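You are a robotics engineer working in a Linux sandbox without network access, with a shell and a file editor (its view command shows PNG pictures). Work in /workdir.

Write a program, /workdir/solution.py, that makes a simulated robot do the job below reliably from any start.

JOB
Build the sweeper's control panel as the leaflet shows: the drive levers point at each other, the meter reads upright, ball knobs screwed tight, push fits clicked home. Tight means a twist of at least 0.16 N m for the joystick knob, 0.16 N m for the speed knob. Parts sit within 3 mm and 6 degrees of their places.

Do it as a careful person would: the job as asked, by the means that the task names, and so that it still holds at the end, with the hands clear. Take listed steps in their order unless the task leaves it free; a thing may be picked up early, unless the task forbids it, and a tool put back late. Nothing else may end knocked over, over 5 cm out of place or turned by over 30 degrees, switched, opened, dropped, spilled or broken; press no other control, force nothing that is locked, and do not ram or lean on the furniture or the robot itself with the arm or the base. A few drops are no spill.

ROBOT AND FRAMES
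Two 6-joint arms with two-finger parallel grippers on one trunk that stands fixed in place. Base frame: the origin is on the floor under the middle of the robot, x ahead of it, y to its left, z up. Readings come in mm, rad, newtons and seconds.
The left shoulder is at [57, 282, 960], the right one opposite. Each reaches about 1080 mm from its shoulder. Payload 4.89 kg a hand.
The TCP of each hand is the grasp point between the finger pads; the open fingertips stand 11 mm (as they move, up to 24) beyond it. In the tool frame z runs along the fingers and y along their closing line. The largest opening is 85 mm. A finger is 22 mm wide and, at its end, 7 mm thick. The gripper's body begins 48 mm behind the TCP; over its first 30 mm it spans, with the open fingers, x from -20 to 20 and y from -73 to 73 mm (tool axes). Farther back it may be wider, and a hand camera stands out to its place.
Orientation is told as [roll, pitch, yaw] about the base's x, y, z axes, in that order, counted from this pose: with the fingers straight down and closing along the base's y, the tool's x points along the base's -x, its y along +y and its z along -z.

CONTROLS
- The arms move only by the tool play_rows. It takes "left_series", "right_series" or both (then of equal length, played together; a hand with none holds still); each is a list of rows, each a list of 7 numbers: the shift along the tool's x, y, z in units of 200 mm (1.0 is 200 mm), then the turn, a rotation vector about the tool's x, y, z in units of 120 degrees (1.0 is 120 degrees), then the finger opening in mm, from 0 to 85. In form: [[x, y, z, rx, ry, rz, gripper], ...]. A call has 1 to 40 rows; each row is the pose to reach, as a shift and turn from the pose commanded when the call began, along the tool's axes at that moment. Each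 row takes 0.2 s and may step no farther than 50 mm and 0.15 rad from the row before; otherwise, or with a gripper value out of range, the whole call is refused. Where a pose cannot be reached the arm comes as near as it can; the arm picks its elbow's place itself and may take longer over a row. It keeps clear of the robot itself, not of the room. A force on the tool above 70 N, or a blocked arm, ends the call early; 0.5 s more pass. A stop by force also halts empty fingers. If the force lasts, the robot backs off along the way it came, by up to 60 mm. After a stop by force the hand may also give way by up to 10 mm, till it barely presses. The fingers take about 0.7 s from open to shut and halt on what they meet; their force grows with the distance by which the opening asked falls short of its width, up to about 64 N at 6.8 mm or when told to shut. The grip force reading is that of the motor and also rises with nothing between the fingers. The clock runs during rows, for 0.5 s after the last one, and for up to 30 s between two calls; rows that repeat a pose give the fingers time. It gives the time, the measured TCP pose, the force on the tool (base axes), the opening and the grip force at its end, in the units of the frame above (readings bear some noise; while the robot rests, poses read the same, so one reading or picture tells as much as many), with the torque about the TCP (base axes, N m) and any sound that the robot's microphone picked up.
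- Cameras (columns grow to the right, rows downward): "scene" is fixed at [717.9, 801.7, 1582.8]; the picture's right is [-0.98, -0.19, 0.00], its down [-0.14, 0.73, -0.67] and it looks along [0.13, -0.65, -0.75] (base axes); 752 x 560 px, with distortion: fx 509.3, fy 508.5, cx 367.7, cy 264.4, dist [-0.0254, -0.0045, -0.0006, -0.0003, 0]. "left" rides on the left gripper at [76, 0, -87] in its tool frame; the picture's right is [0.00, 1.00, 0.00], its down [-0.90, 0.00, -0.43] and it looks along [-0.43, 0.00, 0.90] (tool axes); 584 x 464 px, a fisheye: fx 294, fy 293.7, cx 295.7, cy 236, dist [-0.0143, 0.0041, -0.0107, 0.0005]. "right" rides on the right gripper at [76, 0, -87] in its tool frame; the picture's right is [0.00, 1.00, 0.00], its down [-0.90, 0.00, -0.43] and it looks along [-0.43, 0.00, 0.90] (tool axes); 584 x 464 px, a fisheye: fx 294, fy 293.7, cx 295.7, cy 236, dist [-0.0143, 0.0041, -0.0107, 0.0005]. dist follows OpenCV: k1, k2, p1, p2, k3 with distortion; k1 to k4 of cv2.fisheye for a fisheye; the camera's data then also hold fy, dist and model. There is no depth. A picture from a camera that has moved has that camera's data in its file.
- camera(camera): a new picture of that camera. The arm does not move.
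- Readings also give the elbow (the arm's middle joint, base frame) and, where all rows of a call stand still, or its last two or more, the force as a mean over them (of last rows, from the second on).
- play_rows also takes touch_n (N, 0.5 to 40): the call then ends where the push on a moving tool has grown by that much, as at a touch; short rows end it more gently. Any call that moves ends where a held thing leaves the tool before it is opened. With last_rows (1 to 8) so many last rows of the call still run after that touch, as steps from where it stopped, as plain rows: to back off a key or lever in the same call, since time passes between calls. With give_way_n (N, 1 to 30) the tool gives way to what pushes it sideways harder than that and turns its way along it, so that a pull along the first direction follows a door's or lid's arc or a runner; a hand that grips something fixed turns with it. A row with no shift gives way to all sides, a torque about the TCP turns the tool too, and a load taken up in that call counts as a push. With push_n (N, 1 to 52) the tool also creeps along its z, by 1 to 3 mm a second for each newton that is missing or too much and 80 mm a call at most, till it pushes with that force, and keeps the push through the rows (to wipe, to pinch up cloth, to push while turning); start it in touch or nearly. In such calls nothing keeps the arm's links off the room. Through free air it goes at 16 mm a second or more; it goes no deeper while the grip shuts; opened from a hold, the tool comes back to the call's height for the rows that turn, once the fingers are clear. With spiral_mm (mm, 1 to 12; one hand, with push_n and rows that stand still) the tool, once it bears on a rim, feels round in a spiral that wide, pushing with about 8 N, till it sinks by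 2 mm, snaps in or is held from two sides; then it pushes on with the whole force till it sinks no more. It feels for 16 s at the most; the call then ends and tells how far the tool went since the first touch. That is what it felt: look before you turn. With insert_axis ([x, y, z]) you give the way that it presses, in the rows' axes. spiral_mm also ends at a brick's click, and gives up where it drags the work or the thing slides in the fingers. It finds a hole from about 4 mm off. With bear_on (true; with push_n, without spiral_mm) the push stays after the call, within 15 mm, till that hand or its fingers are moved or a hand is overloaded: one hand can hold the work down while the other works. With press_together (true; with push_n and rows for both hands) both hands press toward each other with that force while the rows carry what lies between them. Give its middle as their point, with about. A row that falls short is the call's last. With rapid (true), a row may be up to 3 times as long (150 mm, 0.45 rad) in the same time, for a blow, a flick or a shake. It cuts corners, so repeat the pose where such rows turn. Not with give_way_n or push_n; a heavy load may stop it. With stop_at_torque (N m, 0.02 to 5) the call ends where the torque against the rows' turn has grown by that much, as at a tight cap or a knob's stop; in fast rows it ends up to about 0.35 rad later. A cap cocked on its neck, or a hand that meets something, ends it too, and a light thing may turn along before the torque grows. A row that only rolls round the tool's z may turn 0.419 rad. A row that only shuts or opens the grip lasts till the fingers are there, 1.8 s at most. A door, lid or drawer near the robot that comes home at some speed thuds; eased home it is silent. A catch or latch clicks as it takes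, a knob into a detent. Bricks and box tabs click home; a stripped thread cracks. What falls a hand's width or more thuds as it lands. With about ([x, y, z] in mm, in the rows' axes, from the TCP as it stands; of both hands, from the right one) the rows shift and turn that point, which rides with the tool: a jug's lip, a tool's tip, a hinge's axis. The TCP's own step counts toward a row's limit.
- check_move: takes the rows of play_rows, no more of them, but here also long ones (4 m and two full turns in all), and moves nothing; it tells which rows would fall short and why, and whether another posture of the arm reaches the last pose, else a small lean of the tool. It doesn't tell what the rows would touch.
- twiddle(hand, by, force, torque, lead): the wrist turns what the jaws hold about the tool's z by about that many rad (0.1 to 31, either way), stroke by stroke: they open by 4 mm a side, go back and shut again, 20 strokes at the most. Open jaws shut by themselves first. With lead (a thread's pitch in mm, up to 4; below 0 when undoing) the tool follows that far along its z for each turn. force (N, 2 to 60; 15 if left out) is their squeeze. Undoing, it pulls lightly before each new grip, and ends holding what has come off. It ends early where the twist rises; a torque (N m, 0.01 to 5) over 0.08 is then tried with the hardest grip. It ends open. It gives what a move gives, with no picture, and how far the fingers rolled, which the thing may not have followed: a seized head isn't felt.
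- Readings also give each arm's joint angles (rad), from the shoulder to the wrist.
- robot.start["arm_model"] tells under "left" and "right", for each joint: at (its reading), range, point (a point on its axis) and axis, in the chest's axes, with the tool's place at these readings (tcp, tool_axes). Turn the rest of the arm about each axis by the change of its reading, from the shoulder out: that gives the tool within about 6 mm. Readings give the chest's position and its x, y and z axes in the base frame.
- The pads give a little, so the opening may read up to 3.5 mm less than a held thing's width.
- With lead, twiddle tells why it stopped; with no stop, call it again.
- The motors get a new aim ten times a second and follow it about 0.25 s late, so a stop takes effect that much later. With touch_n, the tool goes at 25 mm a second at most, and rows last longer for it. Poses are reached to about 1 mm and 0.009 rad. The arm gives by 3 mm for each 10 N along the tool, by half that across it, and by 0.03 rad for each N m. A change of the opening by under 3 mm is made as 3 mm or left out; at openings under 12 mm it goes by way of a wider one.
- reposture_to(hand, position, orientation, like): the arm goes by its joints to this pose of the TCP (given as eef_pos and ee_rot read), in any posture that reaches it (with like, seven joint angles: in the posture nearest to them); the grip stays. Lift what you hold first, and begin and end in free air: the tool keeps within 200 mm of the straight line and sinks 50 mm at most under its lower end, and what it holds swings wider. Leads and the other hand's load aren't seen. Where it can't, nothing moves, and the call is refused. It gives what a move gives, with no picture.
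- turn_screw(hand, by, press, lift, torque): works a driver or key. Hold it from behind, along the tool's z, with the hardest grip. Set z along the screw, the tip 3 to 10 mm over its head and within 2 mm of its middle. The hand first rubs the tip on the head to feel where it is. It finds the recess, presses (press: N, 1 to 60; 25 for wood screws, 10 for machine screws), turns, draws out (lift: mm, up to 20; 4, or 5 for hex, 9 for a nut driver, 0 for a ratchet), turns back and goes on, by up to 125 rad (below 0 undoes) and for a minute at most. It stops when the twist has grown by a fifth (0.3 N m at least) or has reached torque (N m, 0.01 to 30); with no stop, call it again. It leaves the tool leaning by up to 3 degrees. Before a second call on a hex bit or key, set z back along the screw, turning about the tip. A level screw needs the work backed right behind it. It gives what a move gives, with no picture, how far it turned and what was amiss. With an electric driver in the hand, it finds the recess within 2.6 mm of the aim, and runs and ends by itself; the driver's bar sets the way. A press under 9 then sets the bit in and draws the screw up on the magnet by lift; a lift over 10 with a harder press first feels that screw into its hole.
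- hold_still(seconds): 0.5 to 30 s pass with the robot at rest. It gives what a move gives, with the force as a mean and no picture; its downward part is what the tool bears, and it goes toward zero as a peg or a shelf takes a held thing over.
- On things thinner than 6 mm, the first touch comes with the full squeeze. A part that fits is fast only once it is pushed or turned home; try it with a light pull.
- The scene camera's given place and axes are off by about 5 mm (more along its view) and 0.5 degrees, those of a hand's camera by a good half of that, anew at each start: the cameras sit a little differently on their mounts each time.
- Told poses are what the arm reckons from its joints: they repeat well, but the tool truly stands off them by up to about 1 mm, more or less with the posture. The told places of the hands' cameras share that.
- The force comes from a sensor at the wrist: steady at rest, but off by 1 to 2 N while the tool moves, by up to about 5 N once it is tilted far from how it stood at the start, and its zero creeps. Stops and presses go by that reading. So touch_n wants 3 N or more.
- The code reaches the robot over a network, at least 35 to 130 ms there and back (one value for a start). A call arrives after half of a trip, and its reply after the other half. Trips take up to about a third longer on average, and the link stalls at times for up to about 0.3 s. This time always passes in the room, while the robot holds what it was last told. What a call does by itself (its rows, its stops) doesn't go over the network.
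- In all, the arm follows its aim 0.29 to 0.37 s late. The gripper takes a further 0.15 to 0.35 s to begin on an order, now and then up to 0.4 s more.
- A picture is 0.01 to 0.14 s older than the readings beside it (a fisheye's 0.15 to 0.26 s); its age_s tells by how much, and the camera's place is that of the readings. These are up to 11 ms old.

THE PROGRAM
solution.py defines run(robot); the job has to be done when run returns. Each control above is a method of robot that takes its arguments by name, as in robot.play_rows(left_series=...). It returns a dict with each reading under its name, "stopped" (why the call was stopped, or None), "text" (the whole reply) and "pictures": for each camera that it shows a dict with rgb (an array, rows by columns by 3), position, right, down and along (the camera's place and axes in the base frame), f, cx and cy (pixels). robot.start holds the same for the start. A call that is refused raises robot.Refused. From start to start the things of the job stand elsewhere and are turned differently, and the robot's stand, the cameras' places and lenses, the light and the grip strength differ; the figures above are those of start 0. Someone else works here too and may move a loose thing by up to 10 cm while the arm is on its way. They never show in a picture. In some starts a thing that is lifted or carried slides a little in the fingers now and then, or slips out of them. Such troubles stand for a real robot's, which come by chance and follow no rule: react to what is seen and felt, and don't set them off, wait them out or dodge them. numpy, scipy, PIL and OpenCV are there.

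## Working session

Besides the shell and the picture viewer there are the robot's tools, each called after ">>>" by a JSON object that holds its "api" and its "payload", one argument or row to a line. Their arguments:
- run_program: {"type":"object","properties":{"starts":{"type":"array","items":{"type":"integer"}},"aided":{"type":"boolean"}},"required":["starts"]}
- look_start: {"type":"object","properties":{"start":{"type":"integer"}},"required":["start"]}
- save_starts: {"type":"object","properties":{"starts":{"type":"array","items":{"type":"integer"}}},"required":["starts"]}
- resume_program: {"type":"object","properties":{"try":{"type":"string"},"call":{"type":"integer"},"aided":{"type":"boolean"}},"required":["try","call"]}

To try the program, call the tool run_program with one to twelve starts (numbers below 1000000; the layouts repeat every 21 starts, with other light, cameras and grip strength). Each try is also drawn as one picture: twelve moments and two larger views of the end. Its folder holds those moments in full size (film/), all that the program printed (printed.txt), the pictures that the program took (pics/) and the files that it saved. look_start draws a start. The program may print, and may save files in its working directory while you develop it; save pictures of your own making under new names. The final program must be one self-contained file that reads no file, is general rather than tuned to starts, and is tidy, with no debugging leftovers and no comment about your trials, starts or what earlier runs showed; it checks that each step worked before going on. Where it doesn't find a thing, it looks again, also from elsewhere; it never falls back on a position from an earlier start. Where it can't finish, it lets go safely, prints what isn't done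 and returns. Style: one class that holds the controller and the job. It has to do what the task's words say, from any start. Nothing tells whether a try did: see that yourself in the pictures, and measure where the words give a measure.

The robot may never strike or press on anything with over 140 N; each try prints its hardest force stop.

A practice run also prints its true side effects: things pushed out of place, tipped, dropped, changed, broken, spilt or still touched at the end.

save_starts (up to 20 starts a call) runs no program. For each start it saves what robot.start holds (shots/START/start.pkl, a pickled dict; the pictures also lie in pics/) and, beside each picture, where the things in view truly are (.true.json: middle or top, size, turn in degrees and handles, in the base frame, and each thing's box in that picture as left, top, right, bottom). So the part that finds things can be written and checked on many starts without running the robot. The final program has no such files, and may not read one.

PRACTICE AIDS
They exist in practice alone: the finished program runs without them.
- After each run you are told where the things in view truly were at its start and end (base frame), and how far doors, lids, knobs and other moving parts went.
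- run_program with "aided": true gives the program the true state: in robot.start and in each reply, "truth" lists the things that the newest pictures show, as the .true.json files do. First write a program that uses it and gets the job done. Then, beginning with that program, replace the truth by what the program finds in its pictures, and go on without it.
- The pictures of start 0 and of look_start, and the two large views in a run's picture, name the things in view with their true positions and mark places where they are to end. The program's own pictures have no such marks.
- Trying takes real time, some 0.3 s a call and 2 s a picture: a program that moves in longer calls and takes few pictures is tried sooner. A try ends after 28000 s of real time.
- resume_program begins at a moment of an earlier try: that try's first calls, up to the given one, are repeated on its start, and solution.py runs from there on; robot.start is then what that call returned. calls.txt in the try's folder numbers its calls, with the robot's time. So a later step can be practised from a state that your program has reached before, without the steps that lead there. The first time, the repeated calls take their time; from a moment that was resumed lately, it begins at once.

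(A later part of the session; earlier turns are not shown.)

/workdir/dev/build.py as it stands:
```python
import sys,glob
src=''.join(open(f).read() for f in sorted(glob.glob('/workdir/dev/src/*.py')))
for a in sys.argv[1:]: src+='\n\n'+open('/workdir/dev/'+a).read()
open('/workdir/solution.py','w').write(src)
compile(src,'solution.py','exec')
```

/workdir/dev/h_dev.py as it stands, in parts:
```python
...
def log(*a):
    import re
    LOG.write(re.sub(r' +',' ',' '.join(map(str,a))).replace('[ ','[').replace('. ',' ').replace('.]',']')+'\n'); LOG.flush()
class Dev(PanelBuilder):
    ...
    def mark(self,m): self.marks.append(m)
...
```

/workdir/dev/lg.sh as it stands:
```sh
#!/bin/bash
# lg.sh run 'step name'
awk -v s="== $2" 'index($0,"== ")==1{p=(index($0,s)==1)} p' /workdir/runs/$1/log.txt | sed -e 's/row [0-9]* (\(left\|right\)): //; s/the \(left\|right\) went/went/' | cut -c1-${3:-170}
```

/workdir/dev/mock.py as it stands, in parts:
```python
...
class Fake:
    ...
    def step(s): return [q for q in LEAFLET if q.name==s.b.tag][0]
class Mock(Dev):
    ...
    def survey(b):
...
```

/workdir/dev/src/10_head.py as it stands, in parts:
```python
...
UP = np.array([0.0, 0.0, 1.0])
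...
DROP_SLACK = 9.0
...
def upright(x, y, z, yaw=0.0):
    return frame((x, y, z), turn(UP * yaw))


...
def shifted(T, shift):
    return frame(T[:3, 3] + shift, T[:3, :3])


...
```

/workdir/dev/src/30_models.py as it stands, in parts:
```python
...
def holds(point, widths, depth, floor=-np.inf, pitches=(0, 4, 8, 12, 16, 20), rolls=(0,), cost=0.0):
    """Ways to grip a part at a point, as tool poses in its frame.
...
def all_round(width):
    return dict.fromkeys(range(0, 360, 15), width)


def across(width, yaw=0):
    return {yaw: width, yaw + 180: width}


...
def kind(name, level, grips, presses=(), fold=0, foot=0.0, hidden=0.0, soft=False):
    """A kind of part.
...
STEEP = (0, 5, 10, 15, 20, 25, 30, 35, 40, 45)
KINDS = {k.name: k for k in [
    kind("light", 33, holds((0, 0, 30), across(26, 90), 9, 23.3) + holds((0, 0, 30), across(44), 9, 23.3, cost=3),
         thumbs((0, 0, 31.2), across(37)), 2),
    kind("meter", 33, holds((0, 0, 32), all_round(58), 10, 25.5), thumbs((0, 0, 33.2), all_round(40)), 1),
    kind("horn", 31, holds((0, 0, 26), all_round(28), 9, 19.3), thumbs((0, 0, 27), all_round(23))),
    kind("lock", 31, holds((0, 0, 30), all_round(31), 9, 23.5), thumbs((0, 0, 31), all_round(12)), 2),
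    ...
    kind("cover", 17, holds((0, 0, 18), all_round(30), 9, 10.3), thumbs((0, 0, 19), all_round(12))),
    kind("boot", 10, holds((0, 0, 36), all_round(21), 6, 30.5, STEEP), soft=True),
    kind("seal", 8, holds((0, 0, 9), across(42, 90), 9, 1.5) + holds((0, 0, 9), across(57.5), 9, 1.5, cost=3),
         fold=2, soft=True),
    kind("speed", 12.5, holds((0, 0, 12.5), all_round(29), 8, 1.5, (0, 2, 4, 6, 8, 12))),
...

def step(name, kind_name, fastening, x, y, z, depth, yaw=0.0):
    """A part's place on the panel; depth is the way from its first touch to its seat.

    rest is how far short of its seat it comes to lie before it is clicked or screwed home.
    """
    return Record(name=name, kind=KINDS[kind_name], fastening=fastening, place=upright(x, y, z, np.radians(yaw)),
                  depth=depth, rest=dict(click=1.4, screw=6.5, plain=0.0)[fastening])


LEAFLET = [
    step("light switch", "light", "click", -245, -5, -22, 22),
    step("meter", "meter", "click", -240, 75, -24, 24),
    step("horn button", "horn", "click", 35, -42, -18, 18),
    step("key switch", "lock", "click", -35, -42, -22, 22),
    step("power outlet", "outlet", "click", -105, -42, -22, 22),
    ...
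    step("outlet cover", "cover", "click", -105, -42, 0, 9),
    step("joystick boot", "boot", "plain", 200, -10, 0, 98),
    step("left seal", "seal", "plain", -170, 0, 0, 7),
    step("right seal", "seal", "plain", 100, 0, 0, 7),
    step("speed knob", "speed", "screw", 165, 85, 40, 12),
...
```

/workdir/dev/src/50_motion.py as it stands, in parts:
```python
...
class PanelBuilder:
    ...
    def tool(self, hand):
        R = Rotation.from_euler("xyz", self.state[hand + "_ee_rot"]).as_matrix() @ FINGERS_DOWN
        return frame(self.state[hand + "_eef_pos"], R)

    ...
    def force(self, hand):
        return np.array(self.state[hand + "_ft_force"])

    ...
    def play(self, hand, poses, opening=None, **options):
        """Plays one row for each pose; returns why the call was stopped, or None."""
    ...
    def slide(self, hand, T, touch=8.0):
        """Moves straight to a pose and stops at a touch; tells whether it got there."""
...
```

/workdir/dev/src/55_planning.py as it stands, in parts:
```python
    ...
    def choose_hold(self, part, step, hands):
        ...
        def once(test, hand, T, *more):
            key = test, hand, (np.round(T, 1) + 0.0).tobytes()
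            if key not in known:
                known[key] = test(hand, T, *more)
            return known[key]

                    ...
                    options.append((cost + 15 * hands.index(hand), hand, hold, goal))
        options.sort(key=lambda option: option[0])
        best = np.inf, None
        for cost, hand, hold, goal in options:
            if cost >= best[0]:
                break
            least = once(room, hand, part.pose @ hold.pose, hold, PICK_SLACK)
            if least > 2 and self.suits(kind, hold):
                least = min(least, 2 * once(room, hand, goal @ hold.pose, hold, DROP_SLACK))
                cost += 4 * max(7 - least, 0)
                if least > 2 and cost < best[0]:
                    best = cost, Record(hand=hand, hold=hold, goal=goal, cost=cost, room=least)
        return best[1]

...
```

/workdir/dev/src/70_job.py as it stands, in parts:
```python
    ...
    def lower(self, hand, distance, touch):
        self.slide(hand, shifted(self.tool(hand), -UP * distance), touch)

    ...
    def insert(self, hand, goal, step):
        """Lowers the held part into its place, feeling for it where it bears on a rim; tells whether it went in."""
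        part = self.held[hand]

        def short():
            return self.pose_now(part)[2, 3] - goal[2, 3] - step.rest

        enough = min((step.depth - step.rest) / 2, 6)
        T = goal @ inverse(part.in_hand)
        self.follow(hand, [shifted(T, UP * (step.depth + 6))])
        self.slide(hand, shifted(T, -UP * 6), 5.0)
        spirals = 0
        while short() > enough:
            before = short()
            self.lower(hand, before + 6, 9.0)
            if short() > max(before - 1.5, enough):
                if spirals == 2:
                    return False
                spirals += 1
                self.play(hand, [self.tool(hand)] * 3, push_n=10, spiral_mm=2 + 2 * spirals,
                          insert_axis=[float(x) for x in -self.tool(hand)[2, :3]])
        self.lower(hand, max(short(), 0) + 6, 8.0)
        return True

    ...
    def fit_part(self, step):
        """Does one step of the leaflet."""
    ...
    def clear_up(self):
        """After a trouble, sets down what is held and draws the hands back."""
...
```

View /workdir/runs/013_start37/film.png

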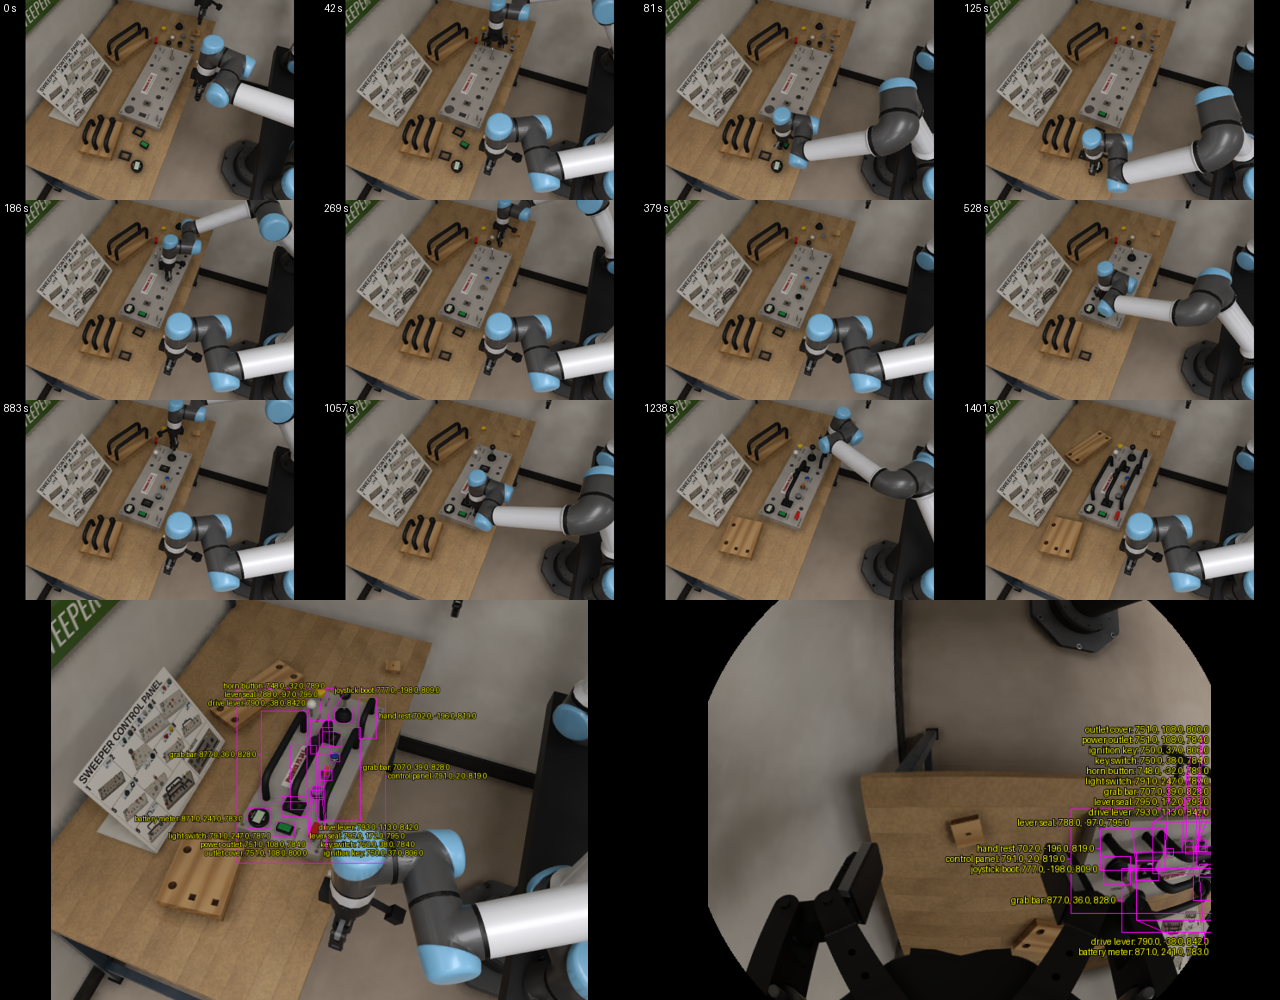

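```bash
cd /workdir/dev; python - <<'E'
import re
def sub(f,a,b):
    s=open(f).read(); assert s.count(a)==1,(f,a,s.count(a)); open(f,'w').write(s.replace(a,b))
m='src/30_models.py'
sub(m,'''holds((0, 0, 36), all_round(21), 6, 30.5, STEEP), soft=True),''','''holds((0, 0, 4.5), all_round(54), 6, 1.5, (0, 4)), soft=True),''')
sub(m,'''    kind("seal", 8, holds((0, 0, 9), across(42, 90), 9, 1.5) + holds((0, 0, 9), across(57.5), 9, 1.5, cost=3),
         fold=2, soft=True),''','''    kind("seal", 8, [hold for x in (-17.2, 17.2) for hold in holds((x, 0, 9), across(7.3, 90), 9, 5, (0, 4, 8))], fold=2),''')
sub(m,'''def step(name, kind_name, fastening, x, y, z, depth, yaw=0.0):
    """A part's place on the panel; depth is the way from its first touch to its seat.

    rest is how far short of its seat it comes to lie before it is clicked or screwed home.
    """
    return Record(name=name, kind=KINDS[kind_name], fastening=fastening, place=upright(x, y, z, np.radians(yaw)),
                  depth=depth, rest=dict(click=1.4, screw=6.5, plain=0.0)[fastening])''','''def step(name, kind_name, fastening, x, y, z, depth, yaw=0.0, free=0.0):
    """A part's place on the panel; depth is the way from its first touch to its seat.

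    free is the end of that way, which it slides by itself, and rest how far short of its seat the hand leaves
    off lowering it.
    """
    return Record(name=name, kind=KINDS[kind_name], fastening=fastening, place=upright(x, y, z, np.radians(yaw)),
                  depth=depth, free=free, rest=free + dict(click=1.4, screw=6.5, plain=0.0)[fastening])''')
sub(m,'"plain", 200, -10, 0, 98)','"plain", 200, -10, 0, 98, free=42)')
sub(m,'"plain", -170, 0, 0, 7)','"plain", -170, 0, 0, 7, free=4)')
sub(m,'"plain", 100, 0, 0, 7)','"plain", 100, 0, 0, 7, free=4)')
p='src/55_planning.py'
sub(p,'''2 * once(room, hand, goal @ hold.pose, hold, DROP_SLACK))''','''2 * once(room, hand, shifted(goal, UP * step.free) @ hold.pose, hold, DROP_SLACK))''')
j='src/70_job.py'
sub(j,'self.slide(hand, shifted(T, -UP * 6), 5.0)\n        spirals','self.slide(hand, shifted(T, UP * (step.rest - 6)), 5.0)\n        spirals')
sub(j,'self.lower(hand, max(short(), 0) + 6, 8.0)','self.lower(hand, short() + 6, 8.0)')
E
cat > h_exp4.py <<'E'
class Exp(Dev):
    def clicks(self,hand,forces):
        hand_=hand; depth=0; T=self.tool(hand); out=[]; F0=self.force(hand)[2]
        while depth<30:
            d=4 if depth<6 else 1.5
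            self.loud=False
            st=self.play(hand,[shifted(self.tool(hand),-UP*d)]*4); depth+=d
            F=self.force(hand)[2]; out.append(f'{depth}:{F:.0f}/{T[2,3]-self.tool(hand)[2,3]:.1f}')
            if st or 'snap' in self.sounds or F>60: break
        log('  F',' '.join(out),'snap' in self.sounds,st)
        print(self.tag,' '.join(out),'snap' in self.sounds,st)
        if not st:
            back=depth-(T[2,3]-self.tool(hand)[2,3])
            self.play(hand,[shifted(self.tool(hand),UP*back)]*3); log('  back',self.force(hand),self.tool(hand)[2,3]-T[2,3])
        return True
def run(robot):
    b=Exp(robot); out=[]
    b.survey()
    for st in LEAFLET:
        if st.kind.name not in ('light','horn','outlet','boot','seal','broom'): continue
        b.tag=st.name; b.marks=[]; log('==',st.name,b.calls,round(b.state['time']))
        for attempt in range(2):
            b.goal=None; b.loud=st.kind.name in('boot','seal')
            try:
                if not b.fit_part(st): b.mark('NOTFAST')
                break
            except (Trouble,robot.Refused) as e:
                log(' TROUBLE',e); b.mark(f'<{e}>')
                if 'not to be found' in str(e): break
                try: b.clear_up()
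                except (Trouble,robot.Refused) as e: log(' TROUBLE2',e); b.mark(f'<<{e}>>')
        out.append(st.kind.name+':'+''.join(b.marks))
    log('##',' '.join(out)); print(' '.join(out))
E
python build.py h_dev.py h_exp4.py && python mock.py 16 0 2>&1 | cut -c1-200 | tail -20; grep -A12 'joystick boot' /tmp/mock/log.txt | cut -c1-150
```

```text
Traceback (most recent call last):
  File "/workdir/dev/mock.py", line 54, in <module>
    t=time.time(); r=Fake(); run(r); print(N,'sim',round(r.st['time']),'cpu',round(time.time()-t),flush=True)
                             ~~~^^^
  File "<string>", line 1441, in run
  File "<string>", line 1138, in survey
  File "<string>", line 1191, in take_turn
  File "<string>", line 1185, in park
  File "<string>", line 970, in travel
  File "<string>", line 889, in follow
  File "<string>", line 846, in play
  File "<string>", line 1412, in call
  File "<string>", line 833, in call
  File "/workdir/dev/mock.py", line 16, in play_rows
    assert len(rows)<=40; prev=np.eye(4); T0=b.tool(h)
                                             ^^^^^^
AttributeError: 'NoneType' object has no attribute 'tool'
```

```bash
cd /workdir/dev; sed -i 's/class Exp(Dev)/class Dev(Dev)/; s/b=Exp(robot)/b=Dev(robot)/' h_exp4.py; python build.py h_dev.py h_exp4.py && python mock.py 16 0 2>&1 | cut -c1-200 | grep -v '^[a-z]* [a-z]* 4:' | tail -20; grep -A22 'joystick boot' /tmp/mock/log.txt | cut -c1-150
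```

```text
light: horn: outlet: boot: seal: seal: broom:
16 sim 266 cpu 5
light: horn: outlet: boot: seal: seal: broom:
0 sim 270 cpu 6
== joystick boot 96 145
 [97 151s] play [835 -537 821.95] F [0 0 0] w 70.0 g 0 
 measure v10 d=[0.8 -0.3 0 0 0 0 ] n101 s 0.28 a 0.13 
 [99 154s] play touch=8 [835 -537 771.85] F [0 0 0] w 70.0 g 0 
 [100 155s] play [835 -537 771.85] F [0 0 0] w 54 g 30 
 [101 156s] play touch=20 [835 -537 781.85] F [0 0 0] w 54 g 30 
 [102 162s] play [777.51 -197.8 921.85] F [0 0 0] w 54 g 30 
 inhand v11 d=[0.4 0 0.1 0 0.1 -0 ] n110 s 0.13 w 54 tilt 0
 panel d=[-0.52 0.02 0 ] yaw 0.0 n287 s 0.03
 [104 163s] play [0 0 104 0 0 0] F [0 0 0] w 54 g 30 
 [105 167s] play touch=5 [0 0 42 0 0 0] F [0 0 0] w 54 g 30 
 [106 168s] play touch=8 [0 0 42 0 0 0] F [0 0 0] w 54 g 30 
 [107 169s] play [777.51 -197.8 853.85] F [0 0 0] w 63.0 g 0 
 [108 172s] play touch=12 [777.51 -197.8 903.95] F [0 0 0] w 63.0 g 0 
 after v12 d=[0 0 0 0 0 0] n57 s 0.00 
== left seal 109 172
 [110 176s] play [540 -520 1050] F [0 0 0] w 85.0 g 0 
 [111 179s] play [779.8 351.11 799.29] F [0 0 0] w 23.3 g 0 
 measure v13 d=[1.8 -3.2 0 0 0 4 ] n103 s 0.18 a 0.15 
 [113 180s] play touch=8 [779.8 351.11 779.79] F [0 0 0] w 23.3 g 0 
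 [114 181s] play [779.8 351.11 779.79] F [0 0 0] w 7.3 g 30 
 [115 183s] play touch=20 [779.8 351.11 789.79] F [0 0 0] w 7.3 g 30 
 [116 187s] play [794.27 189.17 838.79] F [0 0 0] w 7.3 g 30 
--
== joystick boot 96 146
 [97 152s] play [794 -562 821.95] F [0 0 0] w 70.0 g 0 
 measure v10 d=[0.6 -0.5 0 0 0 0 ] n98 s 0.27 a 0.13 
 [99 155s] play touch=8 [794 -562 771.85] F [0 0 0] w 70.0 g 0 
 [100 156s] play [794 -562 771.85] F [0 0 0] w 54 g 30 
 [101 157s] play touch=20 [794 -562 781.85] F [0 0 0] w 54 g 30 
 [102 164s] play [834.48 -194.25 921.85] F [0 0 0] w 54 g 30 
 inhand v11 d=[0.4 -0.1 0.1 0.1 0.1 -0 ] n106 s 0.12 w 54 tilt 0
 panel d=[0.09 -0.12 0 ] yaw 0.0 n297 s 0.07
 [104 165s] play [0 0 104 0 0 0] F [0 0 0] w 54 g 30 
 [105 168s] play touch=5 [0 0 42 0 0 0] F [0 0 0] w 54 g 30 
 [106 170s] play touch=8 [0 0 42 0 0 0] F [0 0 0] w 54 g 30 
 [107 171s] play [834.48 -194.25 853.85] F [0 0 0] w 63.0 g 0 
 [108 174s] play touch=12 [834.48 -194.25 903.95] F [0 0 0] w 63.0 g 0 
 after v12 d=[0 0 0 0 0 0] n89 s 0.00 
== left seal 109 174
 [110 177s] play [540 -520 1050] F [0 0 0] w 85.0 g 0 
 [111 180s] play [759.61 497.97 799.29] F [0 0 0] w 23.3 g 0 
 measure v13 d=[0.4 -0 0 0 0 -1.3] n139 s 0.03 a 0.07 
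 [113 182s] play touch=8 [759.61 497.97 779.79] F [0 0 0] w 23.3 g 0 
 [114 183s] play [759.61 497.97 779.79] F [0 0 0] w 7.3 g 30 
 [115 184s] play touch=20 [759.61 497.97 789.79] F [0 0 0] w 7.3 g 30 
 [116 190s] play [826 158.59 838.79] F [0 0 0] w 7.3 g 30 
```

>>> {"api": "run_program", "payload": {
  "starts": [37,42,44,45]
}}

```text
start 37: the program ran to its end; ended at 347 s after 184 calls; force stops 0; side effects: none; picture: runs/014_start37/film.png
truly, at the start (base frame, mm): control panel middle [791.0, 2.0, 819.0], turned -91.0 degrees; drive lever middle [880.0, 441.0, 835.0], turned -82.0 degrees; lever seal middle [790.0, 480.0, 755.0], turned -86.0 degrees; drive lever middle [940.0, 449.0, 835.0], turned -82.0 degrees; lever seal middle [778.0, 334.0, 755.0], turned -96.0 degrees; joystick boot middle [835.0, -537.0, 769.0], turned -96.0 degrees; grab bar middle [1114.0, -225.0, 822.0], turned -112.0 degrees; grab bar middle [1049.0, -199.0, 822.0], turned -112.0 degrees; hand rest middle [1000.0, 447.0, 812.0], turned -82.0 degrees; battery meter middle [709.0, 514.0, 767.0], turned -81.0 degrees; light switch middle [718.0, 398.0, 768.0], turned -100.0 degrees; horn button middle [685.0, -351.0, 766.0], turned -100.0 degrees; key switch middle [707.0, -430.0, 766.0], turned -99.0 degrees; ignition key middle [699.0, -511.0, 775.0], turned -75.0 degrees; power outlet middle [772.0, -360.0, 765.0], turned -112.0 degrees; outlet cover middle [779.0, -452.0, 760.0], turned -122.0 degrees
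truly, at the end (base frame, mm): control panel middle [791.0, 2.0, 819.0], turned -91.0 degrees; drive lever middle [880.0, 441.0, 835.0], turned -82.0 degrees; lever seal middle [790.0, -98.0, 795.0], turned -91.0 degrees; drive lever middle [940.0, 449.0, 835.0], turned -82.0 degrees; lever seal middle [794.0, 173.0, 795.0], turned -91.0 degrees; joystick boot middle [835.0, -535.0, 769.0], turned -95.0 degrees; grab bar middle [1114.0, -225.0, 822.0], turned -112.0 degrees; grab bar middle [1049.0, -199.0, 822.0], turned -112.0 degrees; hand rest middle [1000.0, 447.0, 812.0], turned -82.0 degrees; battery meter middle [709.0, 514.0, 767.0], turned -81.0 degrees; light switch middle [791.0, 247.0, 786.0], turned -91.0 degrees; horn button middle [748.0, -32.0, 789.0], turned -71.0 degrees; key switch middle [707.0, -430.0, 766.0], turned -99.0 degrees; ignition key middle [699.0, -511.0, 775.0], turned -75.0 degrees; power outlet middle [751.0, 108.0, 784.0], turned -84.0 degrees; outlet cover middle [779.0, -452.0, 760.0], turned -122.0 degrees
light switch 4:8/0.1 8:16/0.1 9.5:20/0.2 11.0:22/0.2 12.5:25/0.2 14.0:28/0.2 15.5:31/0.3 17.0:34/0.3 18.5:37/0.4 20.0:38/1.3 True None
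horn button 4:8/0.1 8:16/0.1 9.5:18/0.2 11.0:22/0.2 12.5:24/0.2 14.0:27/0.3 15.5:29/0.3 17.0:32/1.1 True None
power outlet 4:7/0.1 8:14/0.2 9.5:16/0.2 11.0:20/0.2 12.5:22/0.2 14.0:25/0.3 15.5:27/0.3 17.0:28/1.4 True None
broom knob 4:8/0.1 8:15/0.2 9.5:18/0.1 11.0:20/0.1 12.5:22/0.2 14.0:26/0.2 15.5:28/0.2 17.0:31/0.3 18.5:33/0.3 20.0:35/1.1 True None
light:! horn:! outlet:! boot:DROPDROP<it slipped out of the fingers>DROP<the fingers closed to 49 mm on it> seal: seal: broom:!

start 42: the program ran to its end; ended at 370 s after 197 calls; force stops 1, the hardest at 70 N; side effects: none; picture: runs/014_start42/film.png
truly, at the start (base frame, mm): control panel middle [834.0, 6.0, 819.0], turned -87.0 degrees; drive lever middle [877.0, 469.0, 835.0], turned -85.0 degrees; lever seal middle [762.0, 515.0, 755.0], turned -98.0 degrees; drive lever middle [937.0, 474.0, 835.0], turned -85.0 degrees; lever seal middle [763.0, 425.0, 755.0], turned -114.0 degrees; joystick boot middle [794.0, -563.0, 769.0], turned -81.0 degrees; grab bar middle [1116.0, -186.0, 822.0], turned -86.0 degrees; grab bar middle [1046.0, -191.0, 822.0], turned -86.0 degrees; hand rest middle [998.0, 469.0, 812.0], turned -85.0 degrees; battery meter middle [682.0, 465.0, 767.0], turned -88.0 degrees; light switch middle [652.0, 336.0, 768.0], turned -116.0 degrees; horn button middle [646.0, -353.0, 766.0], turned -73.0 degrees; key switch middle [647.0, -415.0, 766.0], turned -86.0 degrees; ignition key middle [678.0, -514.0, 775.0], turned -70.0 degrees; power outlet middle [814.0, -365.0, 765.0], turned -91.0 degrees; outlet cover middle [798.0, -433.0, 760.0], turned -66.0 degrees
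truly, at the end (base frame, mm): control panel middle [834.0, 6.0, 819.0], turned -87.0 degrees; drive lever middle [877.0, 469.0, 835.0], turned -85.0 degrees; lever seal middle [824.0, 175.0, 795.0], turned -87.0 degrees; drive lever middle [937.0, 474.0, 835.0], turned -85.0 degrees; lever seal middle [788.0, 333.0, 755.0], turned 90.0 degrees; joystick boot middle [794.0, -563.0, 769.0], turned -81.0 degrees; grab bar middle [1116.0, -186.0, 822.0], turned -86.0 degrees; grab bar middle [1046.0, -191.0, 822.0], turned -86.0 degrees; hand rest middle [998.0, 469.0, 812.0], turned -85.0 degrees; battery meter middle [682.0, 465.0, 767.0], turned -88.0 degrees; light switch middle [815.0, 250.0, 786.0], turned -86.0 degrees; horn button middle [794.0, -32.0, 789.0], turned -54.0 degrees; key switch middle [647.0, -415.0, 766.0], turned -86.0 degrees; ignition key middle [678.0, -514.0, 775.0], turned -70.0 degrees; power outlet middle [786.0, 108.0, 785.0], turned -57.0 degrees; outlet cover middle [798.0, -433.0, 760.0], turned -66.0 degrees
light switch 4:8/0.1 8:16/0.1 9.5:18/0.1 11.0:22/0.2 12.5:24/0.2 14.0:28/0.2 15.5:30/0.3 17.0:34/0.3 18.5:35/0.4 20.0:38/1.4 True None
horn button 4:8/0.1 8:15/0.2 9.5:17/0.2 11.0:19/1.3 True None
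power outlet 4:8/0.1 8:14/0.2 9.5:16/0.2 11.0:20/0.2 12.5:21/0.3 14.0:24/0.3 15.5:26/0.4 17.0:29/0.8 18.5:29/1.9 20.0:30/2.8 21.5:31/4.1 23.0:32/4.1 24.5:35/4.2 26.0:37/4.2 27.5:16/4.1 False stopped in row 4 (right hand): the force on the tool passed its limit at 70 N (the readings are from after the stop); the commanded pose is now the measured one
broom knob 4:7/0.2 8:14/0.3 9.5:17/0.4 11.0:19/0.4 12.5:21/0.4 14.0:24/0.5 15.5:26/0.5 17.0:28/1.5 True None
light:! horn:! outlet:70N boot:DROP<the fingers closed to 49 mm on it>DROP<the fingers closed to 49 mm on it> seal: seal:DROP<it slipped out of the fingers>DROP<it slipped out of the fingers> broom:!

start 44: the program ran to its end; ended at 329 s after 183 calls; force stops 0; side effects: none; picture: runs/014_start44/film.png
truly, at the start (base frame, mm): control panel middle [856.0, 31.0, 819.0], turned -89.0 degrees; drive lever middle [930.0, 466.0, 835.0], turned -89.0 degrees; lever seal middle [793.0, 514.0, 755.0], turned -80.0 degrees; drive lever middle [990.0, 467.0, 835.0], turned -89.0 degrees; lever seal middle [719.0, 391.0, 755.0], turned -115.0 degrees; joystick boot middle [797.0, -527.0, 769.0], turned -77.0 degrees; grab bar middle [1110.0, -246.0, 822.0], turned -92.0 degrees; grab bar middle [1040.0, -244.0, 822.0], turned -92.0 degrees; hand rest middle [1050.0, 457.0, 812.0], turned -89.0 degrees; battery meter middle [700.0, 513.0, 767.0], turned -67.0 degrees; light switch middle [651.0, 302.0, 768.0], turned -109.0 degrees; horn button middle [730.0, -362.0, 766.0], turned -58.0 degrees; key switch middle [642.0, -387.0, 766.0], turned -84.0 degrees; ignition key middle [662.0, -552.0, 775.0], turned -92.0 degrees; power outlet middle [680.0, -272.0, 765.0], turned -66.0 degrees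; outlet cover middle [808.0, -405.0, 760.0], turned -126.0 degrees
truly, at the end (base frame, mm): control panel middle [856.0, 31.0, 819.0], turned -89.0 degrees; drive lever middle [930.0, 466.0, 835.0], turned -89.0 degrees; lever seal middle [859.0, -68.0, 795.0], turned -88.0 degrees; drive lever middle [990.0, 467.0, 835.0], turned -89.0 degrees; lever seal middle [852.0, 201.0, 795.0], turned -88.0 degrees; joystick boot middle [796.0, -528.0, 769.0], turned -76.0 degrees; grab bar middle [1110.0, -246.0, 822.0], turned -92.0 degrees; grab bar middle [1040.0, -244.0, 822.0], turned -92.0 degrees; hand rest middle [1050.0, 457.0, 812.0], turned -89.0 degrees; battery meter middle [700.0, 513.0, 767.0], turned -67.0 degrees; light switch middle [845.0, 276.0, 786.0], turned -89.0 degrees; horn button middle [815.0, -5.0, 789.0], turned -27.0 degrees; key switch middle [642.0, -387.0, 766.0], turned -84.0 degrees; ignition key middle [662.0, -552.0, 775.0], turned -92.0 degrees; power outlet middle [811.0, 135.0, 785.0], turned -33.0 degrees; outlet cover middle [808.0, -405.0, 760.0], turned -126.0 degrees
light switch 4:8/0.1 8:16/0.2 9.5:18/0.2 11.0:21/0.3 12.5:24/0.4 14.0:26/1.3 True None
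horn button 4:8/0.1 8:14/0.2 9.5:16/0.2 11.0:20/0.2 12.5:22/0.2 14.0:25/0.3 15.5:27/0.3 17.0:30/0.3 18.5:32/0.4 20.0:34/1.4 True None
power outlet 4:8/0.1 8:14/0.2 9.5:16/0.3 11.0:20/0.3 12.5:21/0.3 14.0:25/0.4 15.5:26/0.4 17.0:29/0.6 18.5:29/1.4 20.0:29/2.6 21.5:29/3.5 23.0:32/3.8 24.5:34/3.8 26.0:34/3.8 27.5:41/3.8 29.0:39/3.8 30.5:41/3.8 False None
broom knob 4:8/0.1 8:14/0.2 9.5:17/0.3 11.0:19/0.4 12.5:20/1.2 True None
light:! horn:! outlet: boot:<the fingers closed to 49 mm on it><the fingers closed to 48 mm on it> seal: seal: broom:!

start 45: the program ran to its end; ended at 323 s after 174 calls; force stops 0; side effects: none; picture: runs/014_start45/film.png
truly, at the start (base frame, mm): control panel middle [808.0, 22.0, 819.0], turned -85.0 degrees; drive lever middle [892.0, 499.0, 835.0], turned -88.0 degrees; lever seal middle [811.0, 526.0, 755.0], turned -102.0 degrees; drive lever middle [952.0, 500.0, 835.0], turned -88.0 degrees; lever seal middle [797.0, 375.0, 755.0], turned -81.0 degrees; joystick boot middle [796.0, -531.0, 769.0], turned -59.0 degrees; grab bar middle [1065.0, -219.0, 822.0], turned -89.0 degrees; grab bar middle [995.0, -220.0, 822.0], turned -89.0 degrees; hand rest middle [1012.0, 492.0, 812.0], turned -88.0 degrees; battery meter middle [669.0, 497.0, 767.0], turned -46.0 degrees; light switch middle [697.0, 416.0, 768.0], turned -113.0 degrees; horn button middle [723.0, -328.0, 766.0], turned -113.0 degrees; key switch middle [718.0, -459.0, 766.0], turned -114.0 degrees; ignition key middle [707.0, -535.0, 775.0], turned -108.0 degrees; power outlet middle [777.0, -326.0, 765.0], turned -94.0 degrees; outlet cover middle [887.0, -473.0, 760.0], turned -125.0 degrees
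truly, at the end (base frame, mm): control panel middle [808.0, 22.0, 819.0], turned -85.0 degrees; drive lever middle [892.0, 499.0, 835.0], turned -88.0 degrees; lever seal middle [817.0, -78.0, 795.0], turned -85.0 degrees; drive lever middle [952.0, 500.0, 835.0], turned -88.0 degrees; lever seal middle [794.0, 191.0, 795.0], turned -85.0 degrees; joystick boot middle [796.0, -531.0, 769.0], turned -60.0 degrees; grab bar middle [1065.0, -219.0, 822.0], turned -89.0 degrees; grab bar middle [995.0, -220.0, 822.0], turned -89.0 degrees; hand rest middle [1012.0, 492.0, 812.0], turned -88.0 degrees; battery meter middle [669.0, 497.0, 767.0], turned -46.0 degrees; light switch middle [782.0, 265.0, 786.0], turned -85.0 degrees; horn button middle [769.0, -17.0, 789.0], turned -93.0 degrees; key switch middle [718.0, -459.0, 766.0], turned -114.0 degrees; ignition key middle [707.0, -535.0, 775.0], turned -108.0 degrees; power outlet middle [757.0, 123.0, 784.0], turned -59.0 degrees; outlet cover middle [887.0, -473.0, 760.0], turned -125.0 degrees
light switch 4:7/0.1 8:16/0.4 9.5:18/0.4 11.0:22/0.4 12.5:24/0.5 14.0:26/1.2 True None
horn button 4:8/0.1 8:15/0.2 9.5:17/0.2 11.0:21/0.2 12.5:23/0.3 14.0:26/0.3 15.5:28/0.3 17.0:32/0.4 18.5:34/0.4 20.0:36/1.1 True None
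power outlet 4:7/0.3 8:14/0.5 9.5:16/0.5 11.0:18/1.4 True None
broom knob 4:7/0.1 8:14/0.2 9.5:16/0.3 11.0:19/0.3 12.5:21/0.4 14.0:24/0.4 15.5:26/0.4 17.0:29/0.5 18.5:30/1.3 True None
light:! horn:! outlet:! boot:<the fingers closed to 46 mm on it><the fingers closed to 46 mm on it> seal: seal: broom:!
```

```bash
cd /workdir; for r in 37 42 44; do dev/lg.sh 014_start$r 'joystick boot' 200; done; dev/lg.sh 014_start42 'right seal' 200;  dev/lg.sh 014_start37 'right seal' 200; dev/lg.sh 014_start42 'power outlet' 150;  dev/lg.sh 014_start44 'power outlet' 150
```

```text
== joystick boot 107 199
 [108 206s] play [836 -537.8 821.9] F [-0.4 0.4 0.3] w 70.8 g 0.1 
 measure v25 d=[-0.2 0.9 0 0 0 0 ] n96 s 0.85 a 0.95 
 [110 209s] play touch=8 [836.3 -537.1 771.5] F [-0.7 -0.4 -0.3] w 70.8 g 0.2 
 [111 211s] play [836.1 -536.7 771.6] F [-0.8 -0.4 0.5] w 49.1 g 11.0 the held thing left the tool
 [112 212s] play touch=20 [835.9 -536.4 780.9] F [-0.7 0.2 -0.2] w 48.3 g 0.0 the held thing left the tool
 TROUBLE it slipped out of the fingers
 [113 214s] play [835.9 -536.4 781.1] F [-0.9 0.1 -0.7] w 57.1 g 0.1 
 [114 216s] play touch=12 [835.9 -536.6 810.4] F [-0.8 0 0.1] w 57.1 g 0.1 
 [115 218s] play [866.1 -536.4 920.4] F [-0.6 -0.3 -0.1] w 85.3 g 0.1 
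 [117 222s] play [866.2 -576.4 920.2] F [-0.8 0.4 0.1] w 85.3 g 0.1 
 [119 227s] play [866.6 -503.2 920.6] F [-1.2 -0.1 -0.1] w 85.3 g 0.1 
 [120 229s] play [866.1 -496.8 919.7] F [-0.7 -0.7 -0.2] w 85.3 g 0.1 
 [122 234s] play [834.4 -536.6 821.8] F [-1.2 0.3 -0.1] w 70.3 g 0.0 
 measure v29 d=[-0.2 1.3 0 0 0 0 ] n96 s 0.85 a 0.96 
 [124 236s] play [835.9 -535.6 821.8] F [-0.8 0 0.3] w 70.3 g 0.0 
 [125 239s] play touch=8 [835.8 -535.5 772.2] F [-0.3 -0.6 0 ] w 70.3 g 0.0 
 [126 241s] play [835.8 -535.6 771.9] F [-0.3 0.1 -0.1] w 49.1 g 3.4 the held thing left the tool
 TROUBLE the fingers closed to 49 mm on it
 [127 243s] play [835.8 -535.6 772.1] F [-0.3 0 0.3] w 58.8 g 0.1 
 [128 245s] play touch=12 [835.8 -535.8 801.2] F [-1 0.2 -0.6] w 58.8 g 0.1 
== joystick boot 111 206
 [112 213s] play [794.5 -564.2 821.2] F [0 0 0.4] w 70.4 g 0.0 
 measure v25 d=[-0.2 0.9 0 0 0 0 ] n103 s 0.83 a 1.00 
 [114 216s] play touch=8 [795 -562.8 771.7] F [-0.2 0.1 0.5] w 70.4 g 0.0 
 [115 220s] play [794.8 -562.9 771.6] F [0.1 -0.2 0 ] w 48.8 g 2.4 the held thing left the tool
 TROUBLE the fingers closed to 49 mm on it
 [116 221s] play [794.8 -562.9 771.7] F [0.2 0.1 0.1] w 57.6 g 0.1 
 [117 224s] play touch=12 [794.7 -562.9 801.5] F [0.1 0.1 -0.1] w 57.6 g 0.1 
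 [118 226s] play [794.5 -563 822.6] F [0.1 0.1 0.1] w 70.4 g 0.0 
 measure v26 d=[0.3 -0.3 0 0 0 0 ] n96 s 0.86 a 0.99 
 [120 229s] play touch=8 [794.9 -563.3 771.4] F [-0.1 -0.2 0 ] w 70.4 g 0.1 
 [121 232s] play [795.2 -563.7 771.6] F [0.1 0.1 0.7] w 48.8 g 2.7 the held thing left the tool
 TROUBLE the fingers closed to 49 mm on it
 [122 233s] play [795.2 -563.7 771.6] F [-0.1 0 -0.1] w 57.6 g 0.0 
 [123 236s] play touch=12 [795.3 -563.7 801.3] F [0.1 -0.1 0.1] w 57.6 g 0.0 
== joystick boot 114 201
 [115 209s] play [796.7 -527.2 822.4] F [-0.4 -0.7 0.1] w 70.0 g 0.0 
 measure v25 d=[-0.1 1.1 0 0 0 0 ] n99 s 0.87 a 0.99 
 [117 212s] play touch=8 [796.8 -527.4 772.4] F [-0.1 -1.1 0.4] w 70.0 g 0.1 
 [118 213s] play [797.8 -527.5 771.4] F [-0.2 -1.1 0.5] w 70.0 g 0.1 
 [119 215s] play [797.9 -527.5 771.9] F [0.2 -1.1 1.8] w 48.8 g 2.3 
 TROUBLE the fingers closed to 49 mm on it
 [120 216s] play [797.9 -527.5 770.9] F [0.1 -1 0.5] w 58.3 g 0.1 
 [121 218s] play touch=12 [797.8 -527.6 801.4] F [-0.1 -0.5 -0.5] w 58.3 g 0.0 
 [122 221s] play [797.8 -527.5 821.4] F [-0.9 -0.5 0.3] w 70.3 g 0.0 
 measure v26 d=[0.3 -0.2 0 0 0 0 ] n100 s 0.88 a 0.99 
 [124 224s] play touch=8 [797.4 -527.6 772 ] F [-0.3 -0.3 -0.2] w 70.3 g 0.0 
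 [125 225s] play [797 -528.8 772.3] F [0.1 0.1 -0.3] w 70.3 g 0.1 
 [126 226s] play [797 -527.3 772.3] F [-0.4 -1.2 0.2] w 70.3 g 0.1 
 [127 229s] play [797 -527.2 771.9] F [-0.1 -0.5 0.3] w 48.0 g 1.3 
 TROUBLE the fingers closed to 48 mm on it
 [128 230s] play [796.9 -527.4 771.2] F [-0.2 -0.4 -0.1] w 57.1 g 0.0 
 [129 233s] play touch=12 [797.2 -527.5 801.7] F [0.1 -0.9 -0.1] w 57.1 g 0.1 
== right seal 137 261
 [138 265s] play [768 442.9 800.9] F [-0.4 -0.2 0.6] w 23.2 g 0.1 
 measure v30 d=[0 0.9 0 0 0 -0.1] n140 s 0.91 a 0.96 
 [140 266s] play [768 442.8 801.1] F [-0.3 -0.1 0.5] w 23.2 g 0.0 
 [141 267s] play [768.8 442.2 800 ] F [-0.4 -0.3 0.4] w 23.2 g 0.0 
 [142 269s] play touch=8 [769.7 442 780.6] F [-0.4 -0.5 0.7] w 23.2 g 0.0 
 [143 271s] play [769.8 442 780.5] F [-0.3 -0.2 0.8] w 7.2 g 47.8 
 [144 272s] play touch=20 [769.6 442 790.5] F [-0.2 -0.4 -0.4] w 7.2 g 48.2 
 [145 274s] play [772.1 423.3 859.7] F [-0.7 -0.1 0.3] w 0.0 g 36.9 the held thing left the tool
 TROUBLE it slipped out of the fingers
 [146 276s] play [772.3 423 859.4] F [-0.5 0.1 0.6] w 10.0 g 0.0 
 [147 278s] play touch=12 [770.5 424.2 889.7] F [-0.3 -0.5 -0.1] w 10.0 g 0.2 
 [148 280s] play [796.2 406.9 919.8] F [-0.4 -0.3 0.1] w 85.2 g 0.1 
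 [150 284s] play [796.1 446.7 919.9] F [0.1 -0.5 0.3] w 85.2 g 0.1 
 [152 289s] play [797.1 373.2 920.2] F [-0.1 -0.1 0.6] w 85.2 g 0.0 
 [153 291s] play [796 367.1 920.5] F [-0.2 -0.1 0.3] w 85.2 g 0.0 
 [155 295s] play [757.5 462.4 800.4] F [-0.2 -0.2 0.8] w 24.0 g 0.1 
 measure v34 d=[0.2 1.1 0 0 0 -0.2] n138 s 0.86 a 0.94 
 [157 296s] play [758.7 462 800.7] F [-0.2 -0.7 0.4] w 24.0 g 0.1 
 [158 297s] play [758.7 462 800.7] F [-0.4 -0.6 0.7] w 24.0 g 0.0 
 [159 299s] play touch=8 [759.4 460.9 780.5] F [-0.7 0.1 0.9] w 23.6 g 0.0 
 [160 300s] play [760.4 461.5 780.8] F [-0.6 -0.1 0.4] w 24.0 g 0.0 
 [161 302s] play [760.3 461.5 780.8] F [-0.7 -0.4 0.6] w 7.2 g 48.1 
 [162 304s] play touch=20 [760.1 461.7 790.2] F [-0.6 -0.8 0 ] w 7.2 g 48.2 
 [163 308s] play [791.2 256.1 860.4] F [-0.6 -0.2 0.1] w 0.0 g 38.7 the held thing left the tool
 TROUBLE it slipped out of the fingers
 [164 309s] play [791.4 256.4 860.3] F [-0.4 -0.1 0.2] w 10.0 g 0.0 
 [165 312s] play touch=12 [789.3 256.1 890.3] F [-0.5 -0.6 0 ] w 10.0 g 0.0 
== right seal 143 271
 [144 274s] play [792.7 464.3 799.6] F [-0.4 -0.1 0.4] w 23.1 g 0.0 
 measure v33 d=[-0.2 0.7 0 0 0 0.2] n138 s 0.85 a 0.97 
 [146 276s] play [792.7 464.4 799.8] F [-0.1 -0.2 0.3] w 23.1 g 0.0 
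 [147 278s] play touch=8 [792.5 464.3 779.6] F [0 0 0.4] w 23.1 g 0.2 
 [148 280s] play [792.5 464.3 779.6] F [-0.2 -0.1 0.5] w 7.1 g 51.0 
 [149 281s] play touch=20 [792.4 464.2 788.7] F [-0.3 -0.2 -0.1] w 7.1 g 50.9 
 [150 290s] play [790.3 -113.5 838.2] F [-0.1 0.2 0.3] w 7.1 g 50.4 
 inhand v34 d=[-0.7 -1.4 1 -0.1 0.3 -0.1] n151 s 0.89 w 7.1 tilt 0
 [152 291s] play [-0.1 0.3 12.3 -0.3 0.2 0 ] F [-0.3 -0.3 0.2] w 7.1 g 50.9 
 [153 293s] play touch=5 [0.2 0.1 2.1 0.4 -0 0 ] F [-0.1 -0.3 1 ] w 7.1 g 51.2 touch
 [154 294s] play touch=8 [0.2 0.1 2.1 0.4 -0 0.2] F [-0.7 0 6.9] w 7.1 g 51.1 
 [155 296s] play [791.3 -113.9 820.9] F [0.1 -0.2 0.1] w 16.0 g 0.1 
 [156 298s] play touch=12 [791.1 -114 835.8] F [0.2 -0.2 0.1] w 16.0 g 0.1 
 after v35 d=[0.5 0.2 1.4 -0.1 0.1 0 ] n147 s 0.79 
== power outlet 80 149
 measure v22 d=[-0.1 0.3 0 0 0 0 ] n113 s 0.64 a 0.93 
 inhand v23 d=[0.1 0 0.4 0.7 -0.1 -0 ] n126 s 0.75 w 34.8 tilt 0
 [92 176s] play touch=5 [0.3 0.3 1.6 0.1 -0.1 0.3] F [-0.1 -0.3 1 ] w 34.8 g 40.0 touch
 [93 178s] play touch=8 [0.2 0.4 1.6 0.1 -0.1 0.3] F [-0.3 -0.1 1.3] w 34.8 g 39.8 touch
 [108 201s] play [0.6 1 -2.5 0.5 -0.4 0.2] F [-1.4 -2 15.5] w 34.8 g 40.3 the force on the tool passed its limit at 70 N (the readings are from after 
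 F 4:8/0.1 8:14/0.2 9.5:16/0.2 11.0:20/0.2 12.5:21/0.3 14.0:24/0.3 15.5:26/0.4 17.0:29/0.8 18.5:29/1.9 20.0:30/2.8 21.5:31/4.1 23.0:32/4.1 24.5:35/4.2
 after v24 d=[-0.1 -0.1 2.4 0.2 -0.1 -0 ] n89 s 0.77 
== power outlet 83 150
 measure v22 d=[1.1 0.2 0 0 0 0 ] n110 s 0.84 a 0.93 
 inhand v23 d=[0.4 0.2 0.2 0.4 -0.1 -0 ] n120 s 0.79 w 34.8 tilt 8
 [92 169s] play touch=5 [-0.1 0.3 1.2 -0.1 -0.1 -0 ] F [0.1 -1.4 2.3] w 34.8 g 35.8 touch
 [93 171s] play touch=8 [-0.1 0.3 1.2 -0.1 -0.1 -0 ] F [-0.1 -0.7 2.7] w 34.8 g 35.7 touch
 F 4:8/0.1 8:14/0.2 9.5:16/0.3 11.0:20/0.3 12.5:21/0.3 14.0:25/0.4 15.5:26/0.4 17.0:29/0.6 18.5:29/1.4 20.0:29/2.6 21.5:29/3.5 23.0:32/3.8 24.5:34/3.8
 back [-0.7 -0.9 3.1] -3.6000000000000227
 after v24 d=[0.2 0.1 1.6 -0 0 -0 ] n81 s 0.79 
```

```bash
cd /workdir; for r in 013_start42 014_start42; do echo $r; grep -E '^(==| inhand)' runs/$r/log.txt | paste - - | cut -c1-110 | sed 's/^== //'; done; for r in 37 42 44 45; do for s in 'left seal' 'right seal'; do dev/lg.sh 014_start$r "$s" 120 | grep -E 'inhand|touch=5|touch=9|spira|after'; done; done
```

```text
013_start42
light switch 34 65	 inhand v17 d=[-0.7 0.1 -0.6 0.2 -0.1 -0.5] n144 s 0.67 w 26.8 tilt 0
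meter 56 121	 inhand v20 d=[-0.9 -0.4 -0.4 -1.3 0.1 0.4] n223 s 0.77 w 58.8 tilt 0
horn button 72 151	 inhand v23 d=[0 -0.5 -0.3 0.3 -0 0 ] n70 s 0.77 w 28.8 tilt 0
key switch 88 186	 inhand v26 d=[0 0.1 0.1 0.3 -0 -1.8] n63 s 0.46 w 32.0 tilt 0
power outlet 103 216	 inhand v29 d=[0.2 -0.2 0.5 0.6 0 -0 ] n124 s 0.76 w 34.8 tilt 0
ignition key 127 277	 inhand v32 d=[2.2 -0 0 -0 -2 -0 ] n7 s 0.91 w 8.0 tilt 0 SLID
outlet cover 144 314	 inhand v35 d=[-0.1 -1 -0 0.1 -0 -0 ] n47 s 0.68 w 30.8 tilt 0
joystick boot 159 346	 inhand v38 d=[-0.3 -0.7 -0.1 -0.2 0.1 0 ] n84 s 0.32 w 16.8 tilt 0
left seal 177 383	 inhand v41 d=[-0.1 0.3 0.2 0.8 0.2 0.4] n219 s 0.70 w 39.2 tilt 0
right seal 194 419	 inhand v44 d=[-0.3 0.1 0.4 1 0.2 0.4] n215 s 0.63 w 39.2 tilt 8
speed knob 211 452	 inhand v47 d=[0.3 -0.2 -0.2 0 -0 0 ] n42 s 0.68 w 28.8 tilt 2
joystick knob 228 664	 inhand v50 d=[-0 -1.8 1.4 1 -0.3 -0 ] n55 s 0.97 w 34.8 tilt 0 SLID
brake handle 244 866	 inhand v53 d=[0.5 -0.5 0.4 -1.1 -0.1 0.1] n85 s 0.87 w 46.0 tilt 15
broom knob 262 908	 inhand v56 d=[0.1 -0.4 -0.2 -0.7 0.2 -0 ] n52 s 0.85 w 31.6 tilt 0
right drive lever 283 958	 inhand v59 d=[-2.7 0.4 0.4 0.1 1.2 -0.5] n63 s 0.70 w 21.2 tilt 15
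left drive lever 304 1005	 inhand v62 d=[-0.9 0.4 0.1 0 0.3 0.7] n82 s 0.57 w 21.2 tilt 0
hand rest 320 1042	 inhand v65 d=[-1.7 -2.2 0.7 -1.4 0.8 -0.1] n165 s 0.81 w 18.8 tilt 15
back grab bar 337 1084	 inhand v68 d=[-0.8 1.2 0.3 1 0 0.1] n190 s 0.72 w 21.2 tilt 25
front grab bar 356 1130	 inhand v71 d=[0.3 -2.9 -0.6 -1.4 -0.4 -0.3] n231 s 0.63 w 21.2 tilt 50
014_start42
light switch 34 64	 inhand v17 d=[-1 0.7 0 -0.1 -0.1 0 ] n138 s 0.70 w 26.8 tilt 0
horn button 60 113	 inhand v20 d=[0.3 0.2 -0.1 0.5 -0 0 ] n71 s 0.69 w 28.8 tilt 0
power outlet 80 149	 inhand v23 d=[0.1 0 0.4 0.7 -0.1 -0 ] n126 s 0.75 w 34.8 tilt 0
joystick boot 111 206	== left seal 123 236
 inhand v28 d=[-1.1 -0.6 1 -0.3 0.3 -0.1] n160 s 0.91 w 7.2 tilt 0	== right seal 137 261
broom knob 165 312	 inhand v39 d=[0.3 -0.2 -0 -0.7 0.2 0 ] n51 s 0.79 w 31.6 tilt 0
 inhand v31 d=[-0.5 -0.8 0.5 -0.1 -0.1 -0.5] n152 s 0.82 w 7.1 tilt 0
 [138 264s] play touch=5 [-0.1 0 5.8 0.3 0 0.2] F [-0.1 -0.3 -0.3] w 7.1 g 51.0 touch
 [139 266s] play touch=9 [-0.1 -0.1 1.3 0.3 0 0.2] F [-1.5 0.3 6 ] w 7.1 g 50.8 
 after v32 d=[-0.1 -0.7 1.2 0.1 -0.1 -0.3] n127 s 0.94 
 inhand v34 d=[-0.7 -1.4 1 -0.1 0.3 -0.1] n151 s 0.89 w 7.1 tilt 0
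 [153 293s] play touch=5 [0.2 0.1 2.1 0.4 -0 0 ] F [-0.1 -0.3 1 ] w 7.1 g 51.2 touch
 after v35 d=[0.5 0.2 1.4 -0.1 0.1 0 ] n147 s 0.79 
 inhand v28 d=[-1.1 -0.6 1 -0.3 0.3 -0.1] n160 s 0.91 w 7.2 tilt 0
 [133 256s] play touch=5 [0.3 0 2.3 -0 -0.1 0.3] F [0 -0.1 1.3] w 7.2 g 48.0 touch
 after v29 d=[0.7 -0 1 -0 -0.1 0 ] n152 s 0.89 
 inhand v28 d=[-0.8 -0.1 1 -0.2 0.3 0.3] n146 s 0.95 w 7.2 tilt 0
 [142 256s] play touch=5 [0.8 -0.1 2.4 -0 -0.1 0.4] F [-0.3 -0.2 1.5] w 7.2 g 42.5 touch
 after v29 d=[1.2 -0.5 1.3 -0.1 0.1 0.4] n143 s 0.89 
 inhand v31 d=[-0.3 -0.1 0.6 -0.2 -0.1 0.2] n150 s 0.92 w 7.2 tilt 4
 [157 283s] play touch=5 [0.3 0.6 5.9 0.2 -0.1 -0.3] F [-0.7 0.4 0.6] w 7.2 g 42.7 touch
 [158 284s] play touch=9 [0.3 0.7 2.1 0.2 -0.2 -0.3] F [-1.5 1.1 6.4] w 7.2 g 43.0 
 after v32 d=[-0.2 0.1 0.8 0 0.2 0.1] n145 s 0.90 
 inhand v28 d=[0.6 -0.2 0.8 0.2 -0.2 0 ] n155 s 0.91 w 7.2 tilt 0
 [130 243s] play touch=5 [0.4 0.2 1.7 -0.4 -0.1 -0.3] F [0.3 0.6 0.9] w 7.2 g 57.7 touch
 after v29 d=[0.2 0.1 1.1 -0 0.1 -0.3] n205 s 0.88 
 inhand v31 d=[0.1 -0.6 0.3 0 0.2 0.3] n157 s 0.92 w 7.2 tilt 4
 [144 269s] play touch=5 [-0.1 0 1.2 0 0 0.2] F [0.8 0.2 1.2] w 7.2 g 57.8 touch
 after v32 d=[0.4 0 1.2 0 0.4 0.3] n212 s 0.89 
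```

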